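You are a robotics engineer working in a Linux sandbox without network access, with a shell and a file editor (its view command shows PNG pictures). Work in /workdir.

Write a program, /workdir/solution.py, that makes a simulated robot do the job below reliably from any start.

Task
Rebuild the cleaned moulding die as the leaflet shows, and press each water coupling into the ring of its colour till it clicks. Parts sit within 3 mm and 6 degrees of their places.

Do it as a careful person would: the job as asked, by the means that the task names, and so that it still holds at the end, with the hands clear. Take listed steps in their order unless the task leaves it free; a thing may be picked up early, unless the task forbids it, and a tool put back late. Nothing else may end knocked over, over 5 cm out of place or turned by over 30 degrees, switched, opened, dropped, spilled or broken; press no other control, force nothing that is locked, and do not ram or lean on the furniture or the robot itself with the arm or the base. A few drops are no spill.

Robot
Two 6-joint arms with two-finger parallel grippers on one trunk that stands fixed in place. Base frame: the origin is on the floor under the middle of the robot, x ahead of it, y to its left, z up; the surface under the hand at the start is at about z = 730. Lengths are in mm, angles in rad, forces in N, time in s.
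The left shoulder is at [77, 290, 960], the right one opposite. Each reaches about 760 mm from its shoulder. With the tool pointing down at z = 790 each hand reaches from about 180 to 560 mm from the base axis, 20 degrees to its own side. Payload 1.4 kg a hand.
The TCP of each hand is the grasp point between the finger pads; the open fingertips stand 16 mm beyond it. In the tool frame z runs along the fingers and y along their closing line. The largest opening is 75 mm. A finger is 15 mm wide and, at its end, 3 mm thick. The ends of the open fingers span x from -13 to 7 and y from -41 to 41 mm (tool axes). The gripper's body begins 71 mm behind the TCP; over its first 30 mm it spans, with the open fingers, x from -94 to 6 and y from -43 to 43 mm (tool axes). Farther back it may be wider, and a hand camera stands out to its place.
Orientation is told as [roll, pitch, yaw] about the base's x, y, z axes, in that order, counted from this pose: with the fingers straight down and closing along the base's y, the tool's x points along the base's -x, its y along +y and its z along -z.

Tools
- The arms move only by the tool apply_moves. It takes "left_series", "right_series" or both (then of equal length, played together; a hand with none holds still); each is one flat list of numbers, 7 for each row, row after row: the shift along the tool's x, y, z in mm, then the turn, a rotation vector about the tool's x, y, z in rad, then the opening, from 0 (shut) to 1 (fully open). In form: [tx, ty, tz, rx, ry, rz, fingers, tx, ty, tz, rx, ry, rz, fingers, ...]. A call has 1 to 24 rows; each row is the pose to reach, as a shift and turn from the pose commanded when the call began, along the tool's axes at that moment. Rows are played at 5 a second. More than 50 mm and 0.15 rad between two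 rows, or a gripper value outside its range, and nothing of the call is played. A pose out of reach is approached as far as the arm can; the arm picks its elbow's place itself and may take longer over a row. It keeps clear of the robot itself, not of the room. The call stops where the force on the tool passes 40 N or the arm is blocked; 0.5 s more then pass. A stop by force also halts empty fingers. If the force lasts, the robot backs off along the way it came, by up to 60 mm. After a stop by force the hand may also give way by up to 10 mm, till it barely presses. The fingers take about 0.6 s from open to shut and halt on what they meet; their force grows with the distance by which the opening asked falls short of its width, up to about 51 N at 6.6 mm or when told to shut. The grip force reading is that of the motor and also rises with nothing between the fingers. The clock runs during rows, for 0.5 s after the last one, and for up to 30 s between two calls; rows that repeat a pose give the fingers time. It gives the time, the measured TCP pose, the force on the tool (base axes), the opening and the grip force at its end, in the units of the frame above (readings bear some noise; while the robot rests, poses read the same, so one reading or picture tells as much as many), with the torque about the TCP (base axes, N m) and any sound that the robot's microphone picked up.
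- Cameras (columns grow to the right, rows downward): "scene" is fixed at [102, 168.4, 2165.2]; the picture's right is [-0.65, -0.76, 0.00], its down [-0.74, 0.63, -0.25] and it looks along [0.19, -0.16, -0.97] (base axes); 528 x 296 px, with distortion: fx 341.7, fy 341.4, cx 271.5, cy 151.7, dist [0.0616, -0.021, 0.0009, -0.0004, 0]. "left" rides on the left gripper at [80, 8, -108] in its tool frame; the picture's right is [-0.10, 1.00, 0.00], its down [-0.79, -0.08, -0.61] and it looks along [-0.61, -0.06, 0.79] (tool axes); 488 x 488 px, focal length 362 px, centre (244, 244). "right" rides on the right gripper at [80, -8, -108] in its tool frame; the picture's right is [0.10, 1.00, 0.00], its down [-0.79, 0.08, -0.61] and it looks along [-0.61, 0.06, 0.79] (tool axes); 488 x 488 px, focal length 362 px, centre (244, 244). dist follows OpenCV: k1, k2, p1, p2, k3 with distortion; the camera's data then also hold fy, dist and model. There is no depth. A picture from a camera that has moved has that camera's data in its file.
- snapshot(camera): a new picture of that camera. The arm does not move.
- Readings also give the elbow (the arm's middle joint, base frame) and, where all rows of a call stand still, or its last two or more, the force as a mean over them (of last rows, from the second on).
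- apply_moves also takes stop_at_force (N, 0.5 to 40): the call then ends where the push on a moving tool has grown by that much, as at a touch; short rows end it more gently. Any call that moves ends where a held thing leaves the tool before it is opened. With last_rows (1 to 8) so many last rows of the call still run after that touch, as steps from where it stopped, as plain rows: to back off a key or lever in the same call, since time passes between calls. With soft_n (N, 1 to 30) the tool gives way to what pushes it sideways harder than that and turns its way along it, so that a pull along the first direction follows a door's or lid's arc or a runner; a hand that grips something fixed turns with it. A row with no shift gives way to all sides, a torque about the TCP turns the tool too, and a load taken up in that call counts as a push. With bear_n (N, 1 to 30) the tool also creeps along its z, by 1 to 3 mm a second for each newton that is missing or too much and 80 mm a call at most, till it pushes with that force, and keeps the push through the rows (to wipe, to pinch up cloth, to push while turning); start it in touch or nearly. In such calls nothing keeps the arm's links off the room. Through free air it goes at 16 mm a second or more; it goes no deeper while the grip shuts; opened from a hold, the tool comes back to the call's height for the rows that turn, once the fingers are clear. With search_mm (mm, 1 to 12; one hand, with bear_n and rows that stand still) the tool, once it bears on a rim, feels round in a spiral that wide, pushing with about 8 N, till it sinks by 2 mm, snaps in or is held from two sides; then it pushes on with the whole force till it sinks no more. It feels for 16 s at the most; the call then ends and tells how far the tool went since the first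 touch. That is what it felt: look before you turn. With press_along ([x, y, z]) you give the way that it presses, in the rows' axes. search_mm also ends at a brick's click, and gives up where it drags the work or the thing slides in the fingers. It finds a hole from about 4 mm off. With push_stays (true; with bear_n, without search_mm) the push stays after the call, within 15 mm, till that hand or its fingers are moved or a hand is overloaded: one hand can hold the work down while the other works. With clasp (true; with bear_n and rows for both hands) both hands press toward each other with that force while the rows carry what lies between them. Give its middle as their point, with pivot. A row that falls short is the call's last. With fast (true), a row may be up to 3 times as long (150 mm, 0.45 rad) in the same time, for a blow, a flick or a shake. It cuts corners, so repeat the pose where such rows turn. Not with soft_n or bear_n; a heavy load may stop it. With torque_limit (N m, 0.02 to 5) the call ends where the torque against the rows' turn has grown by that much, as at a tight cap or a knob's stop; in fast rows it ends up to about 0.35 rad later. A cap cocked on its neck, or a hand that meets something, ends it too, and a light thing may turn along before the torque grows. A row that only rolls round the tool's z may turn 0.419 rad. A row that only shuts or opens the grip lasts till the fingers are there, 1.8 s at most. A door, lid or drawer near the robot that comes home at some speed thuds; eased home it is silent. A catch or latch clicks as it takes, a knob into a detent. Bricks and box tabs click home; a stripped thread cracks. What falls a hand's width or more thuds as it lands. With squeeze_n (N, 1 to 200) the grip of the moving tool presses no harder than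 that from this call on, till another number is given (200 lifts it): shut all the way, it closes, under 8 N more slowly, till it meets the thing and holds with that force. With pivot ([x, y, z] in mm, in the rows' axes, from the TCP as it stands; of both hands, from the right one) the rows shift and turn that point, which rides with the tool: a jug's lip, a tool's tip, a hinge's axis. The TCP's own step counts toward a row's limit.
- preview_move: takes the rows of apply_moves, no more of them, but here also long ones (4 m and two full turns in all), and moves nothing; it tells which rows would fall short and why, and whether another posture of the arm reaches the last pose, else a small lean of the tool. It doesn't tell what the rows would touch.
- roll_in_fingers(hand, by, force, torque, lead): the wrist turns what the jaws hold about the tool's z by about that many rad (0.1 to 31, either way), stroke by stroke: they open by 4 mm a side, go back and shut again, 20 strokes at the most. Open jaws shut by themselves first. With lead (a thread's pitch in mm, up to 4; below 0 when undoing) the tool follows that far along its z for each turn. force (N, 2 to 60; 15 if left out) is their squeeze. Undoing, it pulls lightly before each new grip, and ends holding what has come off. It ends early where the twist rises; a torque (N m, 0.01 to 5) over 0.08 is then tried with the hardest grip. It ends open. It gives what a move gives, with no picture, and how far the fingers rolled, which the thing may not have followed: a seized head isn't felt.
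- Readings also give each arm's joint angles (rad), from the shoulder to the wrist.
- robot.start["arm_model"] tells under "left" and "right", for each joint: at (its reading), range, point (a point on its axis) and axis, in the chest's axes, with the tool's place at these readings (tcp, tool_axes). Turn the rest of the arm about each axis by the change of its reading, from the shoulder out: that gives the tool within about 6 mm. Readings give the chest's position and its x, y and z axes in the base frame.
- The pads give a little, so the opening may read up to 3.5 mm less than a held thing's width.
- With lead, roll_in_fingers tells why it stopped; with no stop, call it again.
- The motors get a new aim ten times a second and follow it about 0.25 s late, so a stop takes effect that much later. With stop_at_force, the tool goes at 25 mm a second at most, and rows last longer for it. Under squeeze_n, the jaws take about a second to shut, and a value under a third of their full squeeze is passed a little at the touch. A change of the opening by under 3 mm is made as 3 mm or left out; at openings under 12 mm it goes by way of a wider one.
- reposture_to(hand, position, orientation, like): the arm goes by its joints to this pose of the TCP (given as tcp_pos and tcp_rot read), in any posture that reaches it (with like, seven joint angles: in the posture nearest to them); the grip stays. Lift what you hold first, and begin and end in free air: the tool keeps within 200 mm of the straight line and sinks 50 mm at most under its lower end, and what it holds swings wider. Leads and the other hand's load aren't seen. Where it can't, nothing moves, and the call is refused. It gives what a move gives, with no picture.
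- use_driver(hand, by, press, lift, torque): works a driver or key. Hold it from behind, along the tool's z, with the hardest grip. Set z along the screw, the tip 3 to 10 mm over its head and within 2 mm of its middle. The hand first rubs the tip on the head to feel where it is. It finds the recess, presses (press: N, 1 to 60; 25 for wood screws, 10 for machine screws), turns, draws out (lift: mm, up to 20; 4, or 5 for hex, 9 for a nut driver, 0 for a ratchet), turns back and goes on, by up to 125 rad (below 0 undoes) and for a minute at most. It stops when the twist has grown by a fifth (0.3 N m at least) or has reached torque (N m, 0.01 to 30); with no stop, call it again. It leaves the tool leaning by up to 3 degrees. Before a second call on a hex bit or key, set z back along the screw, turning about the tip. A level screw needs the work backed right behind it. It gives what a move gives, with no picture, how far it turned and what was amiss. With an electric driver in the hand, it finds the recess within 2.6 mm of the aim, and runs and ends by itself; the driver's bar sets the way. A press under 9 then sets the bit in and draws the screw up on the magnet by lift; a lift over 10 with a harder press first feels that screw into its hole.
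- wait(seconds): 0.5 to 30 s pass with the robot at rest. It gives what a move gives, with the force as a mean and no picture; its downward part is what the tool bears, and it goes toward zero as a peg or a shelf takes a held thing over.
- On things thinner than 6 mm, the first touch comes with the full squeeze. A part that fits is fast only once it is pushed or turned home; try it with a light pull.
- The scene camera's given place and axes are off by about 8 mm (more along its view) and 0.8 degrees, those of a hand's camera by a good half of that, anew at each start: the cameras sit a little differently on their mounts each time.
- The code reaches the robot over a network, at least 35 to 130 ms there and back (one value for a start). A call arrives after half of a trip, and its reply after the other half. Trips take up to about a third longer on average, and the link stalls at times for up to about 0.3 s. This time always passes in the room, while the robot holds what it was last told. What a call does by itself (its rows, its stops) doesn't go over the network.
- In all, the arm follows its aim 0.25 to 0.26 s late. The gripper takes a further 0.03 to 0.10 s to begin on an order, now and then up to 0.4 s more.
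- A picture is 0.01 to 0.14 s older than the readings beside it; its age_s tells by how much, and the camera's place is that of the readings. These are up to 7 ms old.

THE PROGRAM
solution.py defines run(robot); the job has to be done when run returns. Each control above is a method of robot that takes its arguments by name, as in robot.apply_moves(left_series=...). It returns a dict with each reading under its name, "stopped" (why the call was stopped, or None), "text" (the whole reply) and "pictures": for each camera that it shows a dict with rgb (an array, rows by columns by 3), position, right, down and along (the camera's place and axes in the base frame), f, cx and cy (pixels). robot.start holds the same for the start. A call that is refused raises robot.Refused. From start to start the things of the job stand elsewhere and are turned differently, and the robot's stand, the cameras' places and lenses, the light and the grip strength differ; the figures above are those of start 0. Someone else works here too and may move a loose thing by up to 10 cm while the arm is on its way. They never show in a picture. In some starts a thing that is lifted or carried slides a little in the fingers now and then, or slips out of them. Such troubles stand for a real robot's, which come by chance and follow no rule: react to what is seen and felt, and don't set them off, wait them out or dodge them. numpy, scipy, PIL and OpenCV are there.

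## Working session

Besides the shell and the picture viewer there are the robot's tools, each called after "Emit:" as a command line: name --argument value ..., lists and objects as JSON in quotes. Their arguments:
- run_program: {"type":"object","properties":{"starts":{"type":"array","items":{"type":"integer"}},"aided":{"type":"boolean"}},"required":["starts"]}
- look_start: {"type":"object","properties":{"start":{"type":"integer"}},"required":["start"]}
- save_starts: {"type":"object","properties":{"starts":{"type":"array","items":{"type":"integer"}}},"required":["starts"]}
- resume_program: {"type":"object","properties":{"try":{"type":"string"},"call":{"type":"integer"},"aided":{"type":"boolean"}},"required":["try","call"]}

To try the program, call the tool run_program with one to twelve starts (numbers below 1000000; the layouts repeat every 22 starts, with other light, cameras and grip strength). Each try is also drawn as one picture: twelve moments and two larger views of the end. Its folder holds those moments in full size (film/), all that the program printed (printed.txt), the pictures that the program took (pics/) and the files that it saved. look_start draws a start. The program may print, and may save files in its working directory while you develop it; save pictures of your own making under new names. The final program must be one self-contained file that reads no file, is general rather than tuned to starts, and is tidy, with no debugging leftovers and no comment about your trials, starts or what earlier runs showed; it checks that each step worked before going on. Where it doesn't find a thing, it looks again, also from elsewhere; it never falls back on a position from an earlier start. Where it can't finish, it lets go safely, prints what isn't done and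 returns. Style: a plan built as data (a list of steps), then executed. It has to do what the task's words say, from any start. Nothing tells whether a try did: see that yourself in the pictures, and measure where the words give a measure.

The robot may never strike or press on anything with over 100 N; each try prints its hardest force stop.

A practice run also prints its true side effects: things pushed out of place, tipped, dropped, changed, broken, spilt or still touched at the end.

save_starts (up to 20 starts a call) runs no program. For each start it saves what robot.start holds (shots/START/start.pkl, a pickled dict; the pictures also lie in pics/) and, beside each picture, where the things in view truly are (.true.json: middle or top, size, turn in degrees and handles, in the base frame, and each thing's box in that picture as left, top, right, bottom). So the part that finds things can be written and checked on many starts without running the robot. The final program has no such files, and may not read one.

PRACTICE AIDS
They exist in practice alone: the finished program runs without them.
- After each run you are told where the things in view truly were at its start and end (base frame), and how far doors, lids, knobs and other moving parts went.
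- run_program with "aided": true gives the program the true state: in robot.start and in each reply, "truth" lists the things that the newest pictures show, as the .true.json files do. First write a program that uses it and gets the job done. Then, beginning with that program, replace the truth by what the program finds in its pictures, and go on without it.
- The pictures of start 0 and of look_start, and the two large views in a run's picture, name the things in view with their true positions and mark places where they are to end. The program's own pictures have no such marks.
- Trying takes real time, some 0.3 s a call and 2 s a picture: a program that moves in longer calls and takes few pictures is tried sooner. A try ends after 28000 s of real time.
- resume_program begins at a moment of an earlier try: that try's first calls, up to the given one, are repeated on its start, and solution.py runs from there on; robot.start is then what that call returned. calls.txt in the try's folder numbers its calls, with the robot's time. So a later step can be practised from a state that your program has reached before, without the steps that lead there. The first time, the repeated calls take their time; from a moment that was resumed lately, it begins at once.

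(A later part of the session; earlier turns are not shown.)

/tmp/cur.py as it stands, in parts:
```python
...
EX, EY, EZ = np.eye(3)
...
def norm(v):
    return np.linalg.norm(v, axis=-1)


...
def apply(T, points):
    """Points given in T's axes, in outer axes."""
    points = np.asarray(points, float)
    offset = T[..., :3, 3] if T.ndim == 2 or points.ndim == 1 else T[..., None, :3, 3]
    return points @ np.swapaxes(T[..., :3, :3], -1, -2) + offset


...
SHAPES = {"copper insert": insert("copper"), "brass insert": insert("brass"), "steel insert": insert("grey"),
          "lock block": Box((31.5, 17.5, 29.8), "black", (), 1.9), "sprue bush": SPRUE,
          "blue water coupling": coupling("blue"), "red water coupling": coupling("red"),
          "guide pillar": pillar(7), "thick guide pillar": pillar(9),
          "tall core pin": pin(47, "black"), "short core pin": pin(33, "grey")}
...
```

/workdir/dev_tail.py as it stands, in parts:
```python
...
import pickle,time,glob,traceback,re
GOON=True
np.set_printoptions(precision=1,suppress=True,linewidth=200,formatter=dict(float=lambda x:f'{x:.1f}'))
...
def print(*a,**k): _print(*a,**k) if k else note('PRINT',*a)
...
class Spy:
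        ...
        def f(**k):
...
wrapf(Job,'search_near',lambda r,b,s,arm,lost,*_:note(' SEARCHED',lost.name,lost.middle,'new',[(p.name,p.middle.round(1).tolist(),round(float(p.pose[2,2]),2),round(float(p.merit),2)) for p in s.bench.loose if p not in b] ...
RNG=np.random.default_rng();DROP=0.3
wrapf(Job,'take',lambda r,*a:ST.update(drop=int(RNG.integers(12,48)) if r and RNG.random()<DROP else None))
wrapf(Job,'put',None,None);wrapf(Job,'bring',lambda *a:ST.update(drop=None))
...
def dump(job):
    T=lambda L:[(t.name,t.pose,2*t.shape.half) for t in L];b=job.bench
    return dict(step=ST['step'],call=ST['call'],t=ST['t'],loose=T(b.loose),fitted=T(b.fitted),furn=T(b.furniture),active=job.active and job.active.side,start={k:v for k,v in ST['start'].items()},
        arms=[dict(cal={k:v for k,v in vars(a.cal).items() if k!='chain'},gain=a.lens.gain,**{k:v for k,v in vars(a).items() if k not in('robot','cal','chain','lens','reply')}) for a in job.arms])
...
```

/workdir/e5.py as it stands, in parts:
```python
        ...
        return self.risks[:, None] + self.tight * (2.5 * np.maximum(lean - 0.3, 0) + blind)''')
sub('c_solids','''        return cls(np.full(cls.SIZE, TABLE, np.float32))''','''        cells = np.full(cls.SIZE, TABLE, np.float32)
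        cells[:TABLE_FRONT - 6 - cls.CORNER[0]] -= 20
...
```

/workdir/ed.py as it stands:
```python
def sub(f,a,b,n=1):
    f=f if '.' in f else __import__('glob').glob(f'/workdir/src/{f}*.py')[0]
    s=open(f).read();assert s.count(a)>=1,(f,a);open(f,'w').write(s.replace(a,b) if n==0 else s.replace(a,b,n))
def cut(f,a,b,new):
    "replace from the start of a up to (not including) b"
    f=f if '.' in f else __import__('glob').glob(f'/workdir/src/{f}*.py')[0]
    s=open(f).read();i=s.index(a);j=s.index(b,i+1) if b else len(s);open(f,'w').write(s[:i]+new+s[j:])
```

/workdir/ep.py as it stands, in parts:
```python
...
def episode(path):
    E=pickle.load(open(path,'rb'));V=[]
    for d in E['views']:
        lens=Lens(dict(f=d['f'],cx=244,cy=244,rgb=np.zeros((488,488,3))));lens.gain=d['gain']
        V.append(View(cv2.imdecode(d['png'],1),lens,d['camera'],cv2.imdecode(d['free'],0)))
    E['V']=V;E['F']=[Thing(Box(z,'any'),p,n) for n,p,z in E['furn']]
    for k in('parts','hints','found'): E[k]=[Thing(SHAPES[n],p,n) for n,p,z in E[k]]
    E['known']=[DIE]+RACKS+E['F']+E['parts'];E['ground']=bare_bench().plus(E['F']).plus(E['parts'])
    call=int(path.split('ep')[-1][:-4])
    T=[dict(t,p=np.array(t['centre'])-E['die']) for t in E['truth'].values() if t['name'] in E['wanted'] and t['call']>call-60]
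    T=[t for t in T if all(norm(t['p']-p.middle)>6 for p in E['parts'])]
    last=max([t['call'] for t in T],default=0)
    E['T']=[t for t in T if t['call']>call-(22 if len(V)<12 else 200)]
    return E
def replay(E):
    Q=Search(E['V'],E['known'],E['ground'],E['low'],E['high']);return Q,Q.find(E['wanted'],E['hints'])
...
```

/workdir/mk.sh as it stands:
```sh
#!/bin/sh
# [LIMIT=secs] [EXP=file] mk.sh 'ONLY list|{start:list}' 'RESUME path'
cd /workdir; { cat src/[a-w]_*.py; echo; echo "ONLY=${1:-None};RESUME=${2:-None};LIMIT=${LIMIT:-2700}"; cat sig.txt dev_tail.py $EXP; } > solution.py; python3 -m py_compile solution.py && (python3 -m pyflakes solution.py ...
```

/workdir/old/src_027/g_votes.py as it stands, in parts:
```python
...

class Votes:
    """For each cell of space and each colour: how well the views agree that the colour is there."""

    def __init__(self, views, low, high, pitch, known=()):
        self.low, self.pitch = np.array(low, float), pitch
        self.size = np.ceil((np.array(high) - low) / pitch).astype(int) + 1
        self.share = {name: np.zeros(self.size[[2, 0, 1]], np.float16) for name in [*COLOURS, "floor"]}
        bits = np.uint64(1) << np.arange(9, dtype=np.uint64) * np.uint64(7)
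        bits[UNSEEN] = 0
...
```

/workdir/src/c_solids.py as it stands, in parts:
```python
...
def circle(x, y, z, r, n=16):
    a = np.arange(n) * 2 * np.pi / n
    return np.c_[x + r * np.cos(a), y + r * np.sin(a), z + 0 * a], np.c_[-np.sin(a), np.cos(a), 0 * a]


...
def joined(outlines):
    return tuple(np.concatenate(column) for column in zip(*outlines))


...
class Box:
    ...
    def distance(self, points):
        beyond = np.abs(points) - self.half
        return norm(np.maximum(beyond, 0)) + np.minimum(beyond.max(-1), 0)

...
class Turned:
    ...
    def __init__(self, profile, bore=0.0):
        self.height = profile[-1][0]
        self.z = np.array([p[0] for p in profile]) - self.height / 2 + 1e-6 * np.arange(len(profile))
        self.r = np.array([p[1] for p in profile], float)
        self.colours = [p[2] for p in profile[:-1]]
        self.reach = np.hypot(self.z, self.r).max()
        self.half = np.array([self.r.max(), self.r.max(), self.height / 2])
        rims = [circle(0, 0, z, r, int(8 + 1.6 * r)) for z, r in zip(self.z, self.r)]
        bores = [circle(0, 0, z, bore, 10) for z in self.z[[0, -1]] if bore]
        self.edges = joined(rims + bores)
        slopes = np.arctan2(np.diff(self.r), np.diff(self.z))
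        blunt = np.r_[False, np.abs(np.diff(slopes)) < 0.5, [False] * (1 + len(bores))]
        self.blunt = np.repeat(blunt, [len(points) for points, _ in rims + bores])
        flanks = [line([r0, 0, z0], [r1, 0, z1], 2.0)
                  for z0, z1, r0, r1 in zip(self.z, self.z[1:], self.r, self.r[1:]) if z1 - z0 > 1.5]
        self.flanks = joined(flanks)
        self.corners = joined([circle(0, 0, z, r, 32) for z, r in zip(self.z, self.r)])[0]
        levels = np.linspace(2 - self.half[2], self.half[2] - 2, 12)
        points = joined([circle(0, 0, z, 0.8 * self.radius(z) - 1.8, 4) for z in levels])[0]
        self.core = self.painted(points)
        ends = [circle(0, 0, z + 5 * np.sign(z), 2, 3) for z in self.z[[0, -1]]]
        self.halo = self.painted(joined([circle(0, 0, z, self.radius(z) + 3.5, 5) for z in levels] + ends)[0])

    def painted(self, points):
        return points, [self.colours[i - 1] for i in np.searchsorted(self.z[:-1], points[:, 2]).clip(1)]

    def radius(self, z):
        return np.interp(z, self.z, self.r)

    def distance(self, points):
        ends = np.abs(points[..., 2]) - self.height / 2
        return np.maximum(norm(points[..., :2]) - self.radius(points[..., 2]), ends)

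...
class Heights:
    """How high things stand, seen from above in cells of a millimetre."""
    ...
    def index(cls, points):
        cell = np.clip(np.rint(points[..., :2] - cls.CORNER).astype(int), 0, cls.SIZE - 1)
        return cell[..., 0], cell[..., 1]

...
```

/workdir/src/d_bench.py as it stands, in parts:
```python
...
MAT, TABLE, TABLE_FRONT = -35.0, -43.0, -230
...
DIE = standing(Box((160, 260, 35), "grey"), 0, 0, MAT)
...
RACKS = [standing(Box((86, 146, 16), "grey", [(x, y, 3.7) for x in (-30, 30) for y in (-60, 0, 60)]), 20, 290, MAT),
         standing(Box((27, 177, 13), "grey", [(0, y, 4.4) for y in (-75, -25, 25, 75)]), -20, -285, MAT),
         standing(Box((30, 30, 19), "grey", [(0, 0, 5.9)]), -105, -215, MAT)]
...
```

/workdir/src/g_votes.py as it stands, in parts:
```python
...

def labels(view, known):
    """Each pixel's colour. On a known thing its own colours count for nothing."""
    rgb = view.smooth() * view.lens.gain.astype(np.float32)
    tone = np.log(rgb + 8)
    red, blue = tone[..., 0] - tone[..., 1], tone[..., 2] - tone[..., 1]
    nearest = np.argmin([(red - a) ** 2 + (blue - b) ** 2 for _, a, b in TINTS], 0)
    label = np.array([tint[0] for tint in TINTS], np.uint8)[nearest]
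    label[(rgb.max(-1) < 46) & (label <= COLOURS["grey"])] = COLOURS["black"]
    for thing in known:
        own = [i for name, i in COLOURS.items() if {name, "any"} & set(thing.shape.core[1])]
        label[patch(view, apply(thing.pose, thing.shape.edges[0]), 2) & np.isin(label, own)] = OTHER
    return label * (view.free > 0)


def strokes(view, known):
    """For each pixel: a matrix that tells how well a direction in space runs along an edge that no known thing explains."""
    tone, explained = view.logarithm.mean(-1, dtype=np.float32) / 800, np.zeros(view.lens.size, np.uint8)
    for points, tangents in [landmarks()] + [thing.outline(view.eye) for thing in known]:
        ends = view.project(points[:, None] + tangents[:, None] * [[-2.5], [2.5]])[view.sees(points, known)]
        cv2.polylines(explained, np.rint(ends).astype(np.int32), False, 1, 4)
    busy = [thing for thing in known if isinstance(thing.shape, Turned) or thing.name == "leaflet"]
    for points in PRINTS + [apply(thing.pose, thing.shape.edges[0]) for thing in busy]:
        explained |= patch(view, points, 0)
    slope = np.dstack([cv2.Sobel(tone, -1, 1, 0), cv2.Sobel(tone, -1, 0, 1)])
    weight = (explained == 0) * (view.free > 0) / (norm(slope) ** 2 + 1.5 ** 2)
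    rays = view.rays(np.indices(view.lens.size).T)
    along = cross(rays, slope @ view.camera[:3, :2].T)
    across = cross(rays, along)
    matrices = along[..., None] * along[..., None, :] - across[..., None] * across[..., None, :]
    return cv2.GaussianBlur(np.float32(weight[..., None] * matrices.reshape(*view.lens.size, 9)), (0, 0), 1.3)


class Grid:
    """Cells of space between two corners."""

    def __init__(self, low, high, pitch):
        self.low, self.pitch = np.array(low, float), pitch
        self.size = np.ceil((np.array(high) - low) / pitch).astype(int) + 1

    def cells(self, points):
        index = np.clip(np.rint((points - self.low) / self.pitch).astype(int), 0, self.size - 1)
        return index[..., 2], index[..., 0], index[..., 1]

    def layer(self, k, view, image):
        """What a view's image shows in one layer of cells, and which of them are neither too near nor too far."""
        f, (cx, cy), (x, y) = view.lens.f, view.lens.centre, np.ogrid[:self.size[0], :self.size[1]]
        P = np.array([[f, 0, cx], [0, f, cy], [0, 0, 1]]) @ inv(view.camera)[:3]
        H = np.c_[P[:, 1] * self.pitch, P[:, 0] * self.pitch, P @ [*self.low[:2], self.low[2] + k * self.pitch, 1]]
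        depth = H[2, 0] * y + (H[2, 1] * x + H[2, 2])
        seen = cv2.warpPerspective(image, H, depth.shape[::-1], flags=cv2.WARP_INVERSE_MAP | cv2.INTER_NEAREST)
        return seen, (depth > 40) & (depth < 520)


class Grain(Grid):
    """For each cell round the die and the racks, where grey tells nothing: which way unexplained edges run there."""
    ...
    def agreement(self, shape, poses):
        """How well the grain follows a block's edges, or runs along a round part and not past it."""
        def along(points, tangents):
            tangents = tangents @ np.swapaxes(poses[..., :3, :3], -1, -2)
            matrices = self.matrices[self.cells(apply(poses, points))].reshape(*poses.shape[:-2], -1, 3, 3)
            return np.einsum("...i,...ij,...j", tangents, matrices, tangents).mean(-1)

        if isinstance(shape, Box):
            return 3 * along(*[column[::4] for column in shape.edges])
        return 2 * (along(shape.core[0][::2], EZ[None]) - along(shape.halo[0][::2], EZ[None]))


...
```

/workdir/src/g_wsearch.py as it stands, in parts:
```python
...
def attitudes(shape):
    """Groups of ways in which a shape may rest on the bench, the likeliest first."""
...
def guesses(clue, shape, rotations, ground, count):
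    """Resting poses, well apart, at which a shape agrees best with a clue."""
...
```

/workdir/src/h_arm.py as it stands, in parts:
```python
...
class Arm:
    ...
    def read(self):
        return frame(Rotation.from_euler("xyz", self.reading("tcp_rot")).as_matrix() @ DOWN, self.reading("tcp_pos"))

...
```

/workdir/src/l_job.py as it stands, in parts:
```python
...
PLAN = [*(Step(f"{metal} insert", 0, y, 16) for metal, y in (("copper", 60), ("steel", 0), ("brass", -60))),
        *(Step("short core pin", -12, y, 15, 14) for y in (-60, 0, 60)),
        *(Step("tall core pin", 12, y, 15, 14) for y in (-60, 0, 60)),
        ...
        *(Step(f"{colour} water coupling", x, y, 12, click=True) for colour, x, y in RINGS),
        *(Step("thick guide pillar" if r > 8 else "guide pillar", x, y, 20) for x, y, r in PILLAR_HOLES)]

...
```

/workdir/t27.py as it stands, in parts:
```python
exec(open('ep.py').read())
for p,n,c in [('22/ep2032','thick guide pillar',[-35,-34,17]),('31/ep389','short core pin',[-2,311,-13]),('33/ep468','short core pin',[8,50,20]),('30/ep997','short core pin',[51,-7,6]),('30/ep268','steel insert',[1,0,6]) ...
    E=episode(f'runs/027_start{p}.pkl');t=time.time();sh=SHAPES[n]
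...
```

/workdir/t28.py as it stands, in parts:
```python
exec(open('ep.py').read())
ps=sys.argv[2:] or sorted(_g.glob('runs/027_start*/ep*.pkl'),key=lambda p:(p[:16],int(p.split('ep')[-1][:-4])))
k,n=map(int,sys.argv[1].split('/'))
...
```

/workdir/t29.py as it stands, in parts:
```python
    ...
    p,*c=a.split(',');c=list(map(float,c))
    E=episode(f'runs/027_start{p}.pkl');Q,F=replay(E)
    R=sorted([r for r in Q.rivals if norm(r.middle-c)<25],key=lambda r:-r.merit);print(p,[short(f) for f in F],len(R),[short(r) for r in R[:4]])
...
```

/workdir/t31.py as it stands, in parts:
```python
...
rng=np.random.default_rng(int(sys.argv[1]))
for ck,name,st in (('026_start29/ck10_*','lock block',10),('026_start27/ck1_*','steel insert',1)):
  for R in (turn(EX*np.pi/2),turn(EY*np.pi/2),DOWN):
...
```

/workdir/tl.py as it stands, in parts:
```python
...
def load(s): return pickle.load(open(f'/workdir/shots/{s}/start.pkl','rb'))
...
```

View /workdir/v/t.png

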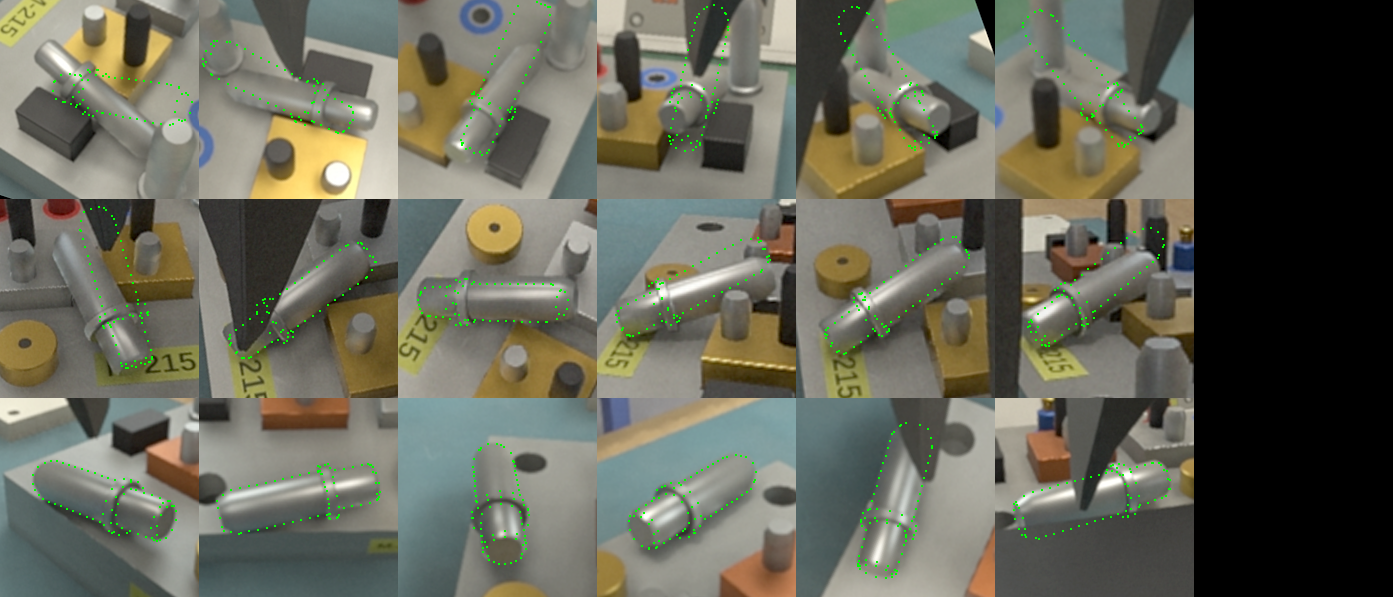

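```bash
cd /workdir; sleep 240; cat o1 o2 | wc -l; cat o1 o2 | grep -v "s$" | grep -v "^2[2456]" | grep -E "GONE|NEW|MISS|false" | sed -E 's/\.0([],])/\1/g' | cut -c1-170
cat > t32.py <<'E'
exec(open('ep.py').read())
C=[]
for p in sorted(_g.glob('runs/027_start*/ep*.pkl')):
    E=pickle.load(open(p,'rb'))
    if len(E['wanted'])>10: continue
    for n,q,z in E['found']:
        if set(SHAPES[n].core[1])=={'grey'} and min(t.distance(q[:3,3]*[1,1,0]+t.middle*[0,0,1]) for t in [DIE]+RACKS)<3: C.append((p,n,q))
for p,n in (('31/ep389','short core pin'),('33/ep468','short core pin'),('30/ep997','short core pin'),('30/ep268','steel insert'),('34/ep254','steel insert'),('31/ep444','short core pin'),('22/ep2032','thick guide pillar'),('33/ep592','short core pin')):
    p=f'runs/027_start{p}.pkl';Q,F=replay(episode(p));C+=[(p,n,f.pose) for f in F if f.name==n]
pickle.dump(C,open('cache/greycases.pkl','wb'));print(len(C))
for p,n,q in C: print(p[14:-4],n[:9],q[:3,3].round().astype(int),round(np.degrees(np.arccos(q[2,2].clip(-1,1)))),end='; ')
E
ulimit -v 2500000; export OMP_NUM_THREADS=1; python3 t32.py
```

```text
118
30/ep1408 6 29s +TRUE steel ins@[1, 0, 7] t23 m0.83 +TRUE short cor@[51, -7, 6] t89 m0.65 false short cor@[72, -237, -8] t88 m0.47
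30/ep1591 30 48s +TRUE steel ins@[1, 0, 7] t22 m0.71 MISS short cor[51, -7, 6]t90 false short cor@[51, -7, 6] t89 m0.49
30/ep2440 9 11s MISS steel ins[1, 0, 6]t24
31/ep444 7 11s +TRUE short cor@[2, -29, 17] t180 m0.53 MISS short cor[-2, 311, -13]t90
31/ep578 9 11s MISS short cor[-2, 311, -13]t90 false short cor@[-8, 303, -10] t67 m0.46
31/ep905 30 17s +TRUE short cor@[-1, 311, -13] t90 m0.82 false short cor@[295, 212, -27] t22 m0.44
31/ep1204 7 12s MISS short cor[-2, 311, -13]t90
31/ep1405 6 18s MISS short cor[-2, 311, -13]t90
31/ep1522 7 19s MISS short cor[-2, 311, -13]t90
31/ep1731 9 14s MISS short cor[-2, 311, -13]t90
31/ep1944 6 22s MISS short cor[-2, 311, -13]t90
31/ep2427 9 15s MISS short cor[-2, 311, -13]t90
33/ep715 30 23s MISS short cor[8, 50, 20]t90 false short cor@[6, 48, 20] t92 m0.44
33/ep1027 9 16s MISS short cor[5, 45, 20]t90
33/ep2173 8 19s MISS short cor[5, 45, 20]t90
30/ep875 8 23s MISS steel ins[1, 0, 6]t24
30/ep1106 7 25s +TRUE steel ins@[1, 0, 7] t23 m0.75 MISS short cor[51, -7, 6]t90
30/ep1712 30 34s +TRUE steel ins@[1, -1, 5] t23 m0.76 -GONE short cor@[51, -7, 6] t89 m0.00 MISS short cor[51, -7, 6]t90
31/ep504 7 13s -GONE short cor@[1, -30, 17] t180 m0.00 MISS short cor[-2, 311, -13]t90 MISS short cor[1, -29, 16]t180 false short cor@[1, -30, 17] t180 m0.48
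31/ep1015 8 16s MISS short cor[-2, 311, -13]t90
31/ep1354 6 14s MISS short cor[-2, 311, -13]t90
31/ep1463 8 14s MISS short cor[-2, 311, -13]t90
31/ep1579 7 12s MISS short cor[-2, 311, -13]t90
31/ep1843 7 15s MISS short cor[-2, 311, -13]t90
31/ep2071 6 29s =weak red water@[58, 20, 7] t0 m0.54 MISS short cor[-2, 311, -13]t90
31/ep2688 9 12s MISS short cor[-2, 311, -13]t90
32
22/ep2220 thick gui [-34 -34  17] 76; 24/ep1988 thick gui [-68  64  12] 94; 24/ep2043 thick gui [-61  89  12] 94; 24/ep2195 thick gui [-57  53  36] 0; 24/ep2289 guide pil [ 13 -91  16] 107; 24/ep521 short cor [-12  59  15] 0; 25/ep2689 guide pil [-71 -31  36] 0; 25/ep2874 thick gui [40 23 12] 93; 25/ep690 short cor [-11 -60  15] 0; 25/ep792 short cor [-12   0  15] 0; 30/ep1106 short cor [-57  53  17] 0; 30/ep1408 short cor [ -38 -105   17] 0; 30/ep1712 short cor [51 -7  6] 89; 30/ep1769 short cor [51 -7  6] 90; 30/ep1823 short cor [51 -7  6] 90; 30/ep1877 short cor [51 -7  6] 90; 30/ep1932 short cor [51 -7  6] 90; 30/ep1986 short cor [51 -7  6] 90; 30/ep2040 short cor [51 -7  6] 90; 31/ep2688 guide pil [  56 -108   16] 0; 31/ep504 short cor [-12 -60  15] 0; 31/ep504 short cor [  1 -30  17] 180; 33/ep2487 short cor [ 4 32 23] 63; 34/ep2159 short cor [  1 125   6] 93; 31/ep389 short cor [ -1 311 -13] 90; 33/ep468 short cor [ 8 50 20] 90; 30/ep997 short cor [51 -7  6] 89; 30/ep268 steel ins [1 0 5] 23; 34/ep254 steel ins [1 0 8] 23; 31/ep444 short cor [  2 -29  17] 180; 22/ep2032 thick gui [-34 -34  17] 75; 33/ep592 short cor [ 7 50 20] 91; 
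```

```bash
cd /workdir; pkill -f t28.py; cat > t33.py <<'E'
exec(open('ep.py').read())
import inspect
src=open('src/g_votes.py').read();S=src[src.index('def strokes'):src.index('class Grid')]
keep='22/ep2220 24/ep1988 24/ep2043 24/ep2195 24/ep2289 25/ep2689 25/ep2874 30/ep1106 30/ep1712 30/ep1877 31/ep444 34/ep2159 31/ep389 33/ep468 22/ep2032 33/ep592'.split()
C=[c for c in pickle.load(open('cache/greycases.pkl','rb')) if c[0][14:-4] in keep];k,n=map(int,sys.argv[1].split('/'))
def halo(sh,gap):
    lv=np.linspace(2-sh.half[2],sh.half[2]-2,5)
    return joined([circle(0,0,z,sh.radius(z)+gap,6) for z in lv])[0],joined([circle(0,0,z+6*np.sign(z),sh.r[1]*.6,3) for z in sh.z[[0,-1]]])[0]
for p,name,q in C[k::n]:
    E=episode(p);sh=SHAPES[name];nar=Heights(cv2.erode(E['ground'].cells,np.ones((5,5),np.uint8)));o=[]
    A=attitudes(sh);R=max(A,key=lambda R:np.abs(R[:,:,2]@q[:3,2]).max())
    for thr,pre in ((1.5,0),(.7,0),(.5,1.)):
        exec(S.replace('1.5 ** 2',f'{thr} ** 2').replace('    slope = np.dstack',f'    tone=cv2.GaussianBlur(tone,(0,0),{pre}) if {pre} else tone\n    slope = np.dstack'))
        G=Grain(E['V'],[*E['low'],TABLE+1],[*E['high'],56],2.,E['known']);o.append('|')
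        for gap,a,b in ((3.5,.85,.15),(8,.6,.3),(8,0,.4)):
            side,ends=halo(sh,gap)
            def agreement(shape,poses):
                t=poses[...,None,:3,2];f=lambda P:np.einsum('...i,...ij,...j',t,G.matrices[G.cells(apply(poses,P))].reshape(*poses.shape[:-2],-1,3,3),t).mean(-1)
                return 2*(f(sh.core[0][::2])-a*np.maximum(f(side),0)-b*np.maximum(f(ends),0))
            G.agreement=agreement;g=guesses(G,sh,R,nar,8)
            hit=[i for i,x in enumerate(g) if norm(x[:3,3]-q[:3,3])<.3*sh.reach and abs(x[:3,2]@q[:3,2])>.95]
            o.append(f"{agreement(sh,q):.2f}#{hit[0] if hit else '-'}")
    print(f'{p[14:-4]:10}',name[:5],len(E['V'])//10,*o,flush=True)
E
ulimit -v 2500000; export OMP_NUM_THREADS=1; python3 t33.py 0/2 > o1 2>&1 & python3 t33.py 1/2 > o2 2>&1; wait; cat o1 o2
```

```text
22/ep2220  thick 0 | 0.13#0 0.18#0 0.22#0 | 0.18#0 0.25#0 0.31#0 | 0.19#0 0.25#0 0.32#0
24/ep2043  thick 0 | 0.23#0 0.29#0 0.46#0 | 0.26#0 0.34#0 0.55#0 | 0.23#0 0.32#0 0.55#0
24/ep2289  guide 0 | 0.10#0 0.13#0 0.17#0 | 0.16#0 0.20#0 0.27#0 | 0.17#0 0.23#0 0.30#0
25/ep2874  thick 3 | 0.11#0 0.14#0 0.19#2 | 0.14#3 0.18#4 0.24#- | 0.15#4 0.20#5 0.26#-
30/ep1712  short 3 | 0.09#- 0.17#5 0.25#3 | 0.09#- 0.17#- 0.28#- | 0.08#- 0.16#- 0.28#-
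34/ep2159  short 0 | 0.19#2 0.25#1 0.30#1 | 0.18#- 0.26#6 0.32#3 | 0.18#- 0.27#- 0.33#7
33/ep468   short 0 | 0.23#0 0.36#0 0.44#0 | 0.25#0 0.40#0 0.51#0 | 0.23#0 0.39#0 0.49#0
22/ep2032  thick 2 | 0.09#0 0.15#0 0.23#0 | 0.12#0 0.19#0 0.30#0 | 0.11#0 0.19#0 0.32#0
24/ep1988  thick 0 | 0.12#0 0.18#0 0.28#0 | 0.15#0 0.24#0 0.39#0 | 0.12#0 0.23#0 0.39#0
24/ep2195  thick 3 | -0.08#1 -0.02#- 0.01#0 | -0.07#- 0.01#0 0.04#0 | -0.08#- 0.02#- 0.06#0
25/ep2689  guide 0 | -0.02#- 0.02#1 0.03#1 | 0.00#- 0.06#- 0.07#1 | 0.00#- 0.08#1 0.09#1
30/ep1106  short 0 | 0.00#- 0.08#- 0.09#- | 0.02#- 0.11#- 0.14#- | -0.02#- 0.11#- 0.15#-
30/ep1877  short 0 | 0.36#1 0.49#1 0.60#0 | 0.40#1 0.57#1 0.71#0 | 0.38#2 0.57#1 0.72#0
31/ep389   short 0 | 0.23#0 0.37#0 0.54#0 | 0.24#1 0.40#0 0.65#0 | 0.18#2 0.35#0 0.64#0
31/ep444   short 0 | -0.03#- -0.02#- 0.00#- | -0.02#- -0.01#- 0.02#- | -0.03#- -0.02#- 0.01#-
33/ep592   short 3 | 0.19#1 0.33#1 0.44#2 | 0.19#2 0.34#2 0.50#3 | 0.20#4 0.34#3 0.52#7
```

```bash
cd /workdir; python3 - <<'E'
from ed import *
old=open('old/src_027/g_votes.py').read()
cut('g_votes','def labels(view, known):','def strokes(',old[old.index('def labels(view, known):'):old.index('class Votes:')])
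sub('g_votes','+ 1.5 ** 2)','+ 1)')
sub('g_votes','''        return 2 * (along(shape.core[0][::2], EZ[None]) - along(shape.halo[0][::2], EZ[None]))
''','''        return 1.6 * along(shape.core[0][::2], EZ[None]) - 0.7 * np.maximum(along(shape.beyond, EZ[None]), 0)
''')
sub('c_solids','''        ends = [circle(0, 0, z + 5 * np.sign(z), 2, 3) for z in self.z[[0, -1]]]
        self.halo = self.painted(joined([circle(0, 0, z, self.radius(z) + 3.5, 5) for z in levels] + ends)[0])
''','''        self.beyond = joined([circle(0, 0, z + 5 * np.sign(z), 2, 3) for z in self.z[[0, -1]]])[0]
        self.halo = self.painted(np.vstack([circle(0, 0, z, self.radius(z) + 3.5, 5)[0] for z in levels] + [self.beyond]))
''')
sub('ep.py',"if t['call']>call-(22 if len(V)<12 else 200)]","if t['call']>call-(22 if len(V)<12 else 200) and (t['p'][:2]>E['low']).all() and (t['p'][:2]<E['high']).all()]")
E
L="22/ep2220 24/ep1988 24/ep2289 25/ep2874 30/ep1106 30/ep1712 30/ep1591 31/ep444 34/ep2159 31/ep389 33/ep468 22/ep2032 33/ep592 33/ep715 30/ep268 30/ep383 34/ep254 34/ep370 31/ep504 34/ep2871 34/ep599 33/ep2487"
ulimit -v 2500000; export OMP_NUM_THREADS=1; python3 t28.py 0/2 $L > o1 2>&1 & python3 t28.py 1/2 $L > o2 2>&1; wait; cat o1 o2| sed -E 's/\.0([],])/\1/g' | cut -c1-220
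```

```text
22/ep2220 7 15s
24/ep2289 6 28s
30/ep1106 7 33s +TRUE steel ins@[1, 0, 7] t23 m0.76 MISS short cor[51, -7, 6]t90
30/ep1591 30 39s +TRUE steel ins@[1, 0, 7] t22 m0.72 +TRUE short cor@[51, -7, 6] t90 m0.60
34/ep2159 6 44s +TRUE steel ins@[1, 0, 5] t23 m0.72 =weak short cor@[1, 125, 6] t93 m0.58 MISS short cor[4, -111, -2]t118
33/ep468 9 11s +TRUE short cor@[8, 50, 20] t90 m0.83
33/ep592 30 18s +TRUE short cor@[7, 50, 20] t91 m0.75
30/ep268 6 18s +TRUE steel ins@[1, 0, 5] t23 m0.76
34/ep254 6 17s +TRUE steel ins@[1, 0, 8] t23 m0.89
31/ep504 7 16s =weak short cor@[1, -30, 17] t180 m0.52
34/ep599 7 25s +TRUE steel ins@[1, 0, 8] t23 m0.91 +TRUE short cor@[0, 125, 6] t92 m0.85
24/ep1988 6 27s
25/ep2874 30 26s
30/ep1712 30 39s +TRUE steel ins@[1, -1, 5] t23 m0.78
31/ep444 7 14s +TRUE short cor@[2, -29, 17] t180 m0.54
31/ep389 8 9s +TRUE short cor@[-1, 311, -13] t90 m0.85
22/ep2032 29 20s +TRUE thick gui@[-34, -34, 17] t75 m0.71
33/ep715 30 23s +TRUE short cor@[7, 50, 20] t91 m0.65
30/ep383 30 40s +TRUE steel ins@[1, 0, 5] t23 m0.80
34/ep370 30 24s +TRUE steel ins@[1, 0, 5] t23 m0.82
34/ep2871 7 44s +TRUE steel ins@[1, 0, 6] t23 m0.70 +TRUE short cor@[2, -111, -3] t112 m0.53 MISS tall core[21, 0, 23]t24
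33/ep2487 9 21s =weak short cor@[4, 32, 23] t63 m0.52 false short cor@[29, -196, -29] t92 m0.69
```

```bash
cd /workdir; ulimit -v 2500000; export OMP_NUM_THREADS=1; cp -r cache cache_bak; (timeout 560 python3 evald.py 0 2 4 6 8 10 12 14 16 18 > o1 2>&1 & timeout 560 python3 evald.py 1 3 5 7 9 11 13 15 17 19 > o2 2>&1; wait); cat o1 o2 | cut -c1-140
```

```text
0 20 12s best false [('tall core', [60.0, -261.0, -5.0], 0.27)]
2 20 13s best false [('tall core', [59.0, -360.0, -5.0], 0.38)]
4 20 41s best false [('short cor', [194.0, -242.0, -26.0], 0.42)] 
    weak blue water @[  71. -234.  -16.] m0.65
6 20 34s best false [('guide pil', [120.0, -459.0, -11.0], 0.44)] 
    weak guide pilla@[ 127. -473.  -33.] m0.66
8 20 16s best false [('short cor', [92.0, -207.0, -18.0], 0.39)]
10 20 37s best false [('tall core', [16.0, -61.0, -5.0], 0.56)] 
    OFF 1.0mm 14deg short core @[-211.  370.  -37.] m0.68 
    weak tall core p@[115. 340. -11.] m0.64
12 20 11s best false [('red water', [115.0, -355.0, -16.0], 0.18)]
14 20 11s best false [('tall core', [-105.0, -215.0, -7.0], 0.35)]
16 20 10s best false [('tall core', [60.0, -360.0, -5.0], 0.33)]
18 20 12s best false [('tall core', [-105.0, -215.0, -7.0], 0.39)] 
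    OFF 0.8mm 6deg short core @[ 37. 211. -18.] m0.66
1 20 11s best false [('tall core', [59.0, -361.0, -5.0], 0.35)] 
    OFF 0.8mm 10deg red water c@[  34. -168.  -27.] m0.76
3 20 39s best false [('red water', [14.0, -4.0, -4.0], 0.36)] 
    weak red water c@[ -20. -210.  -13.] m0.62
5 20 11s best false [('tall core', [60.0, -360.0, -6.0], 0.27)]
7 20 17s best false [('blue wate', [242.0, -532.0, -24.0], 0.32)] 
    OFF 0.7mm 13deg short core @[-118.  474.  -37.] m0.74
9 20 11s best false [('tall core', [-105.0, -215.0, -7.0], 0.32)]
11 20 11s best false [('blue wate', [103.0, -70.0, -16.0], 0.24)]
13 20 14s best false [('tall core', [-105.0, -215.0, -7.0], 0.34)]
15 20 14s best false [('tall core', [-105.0, -215.0, -7.0], 0.33)]
17 20 13s best false [('short cor', [170.0, -356.0, -26.0], 0.45)]
19 20 11s best false [('tall core', [-105.0, -215.0, -7.0], 0.31)]
```

```bash
cd /workdir; python3 - <<'E'
import pickle,numpy as np
for s in range(20):
    a,b=(pickle.load(open(f'{d}/found{s}.pkl','rb')) for d in('cache','cache_bak'))
    d=max(min(np.abs(p-q)[:3,2:].max() for m,q in b if m==n) for n,p in a)
    if d>.05: print(s,round(d,2))
E
rm -rf cache_bak; sed -i 's/^GOON=True/GOON=False/; s/DROP=0.3/DROP=0.2/; s/RNG.integers(12,48)/RNG.integers(6,44)/' dev_tail.py; LIMIT=4200 ./mk.sh None None
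```

```text
3 0.58
4 0.07
7 0.06
8 0.05
10 0.74
Traceback (most recent call last):
  File "<stdin>", line 4, in <module>
  File "<stdin>", line 4, in <genexpr>
ValueError: min() iterable argument is empty
```

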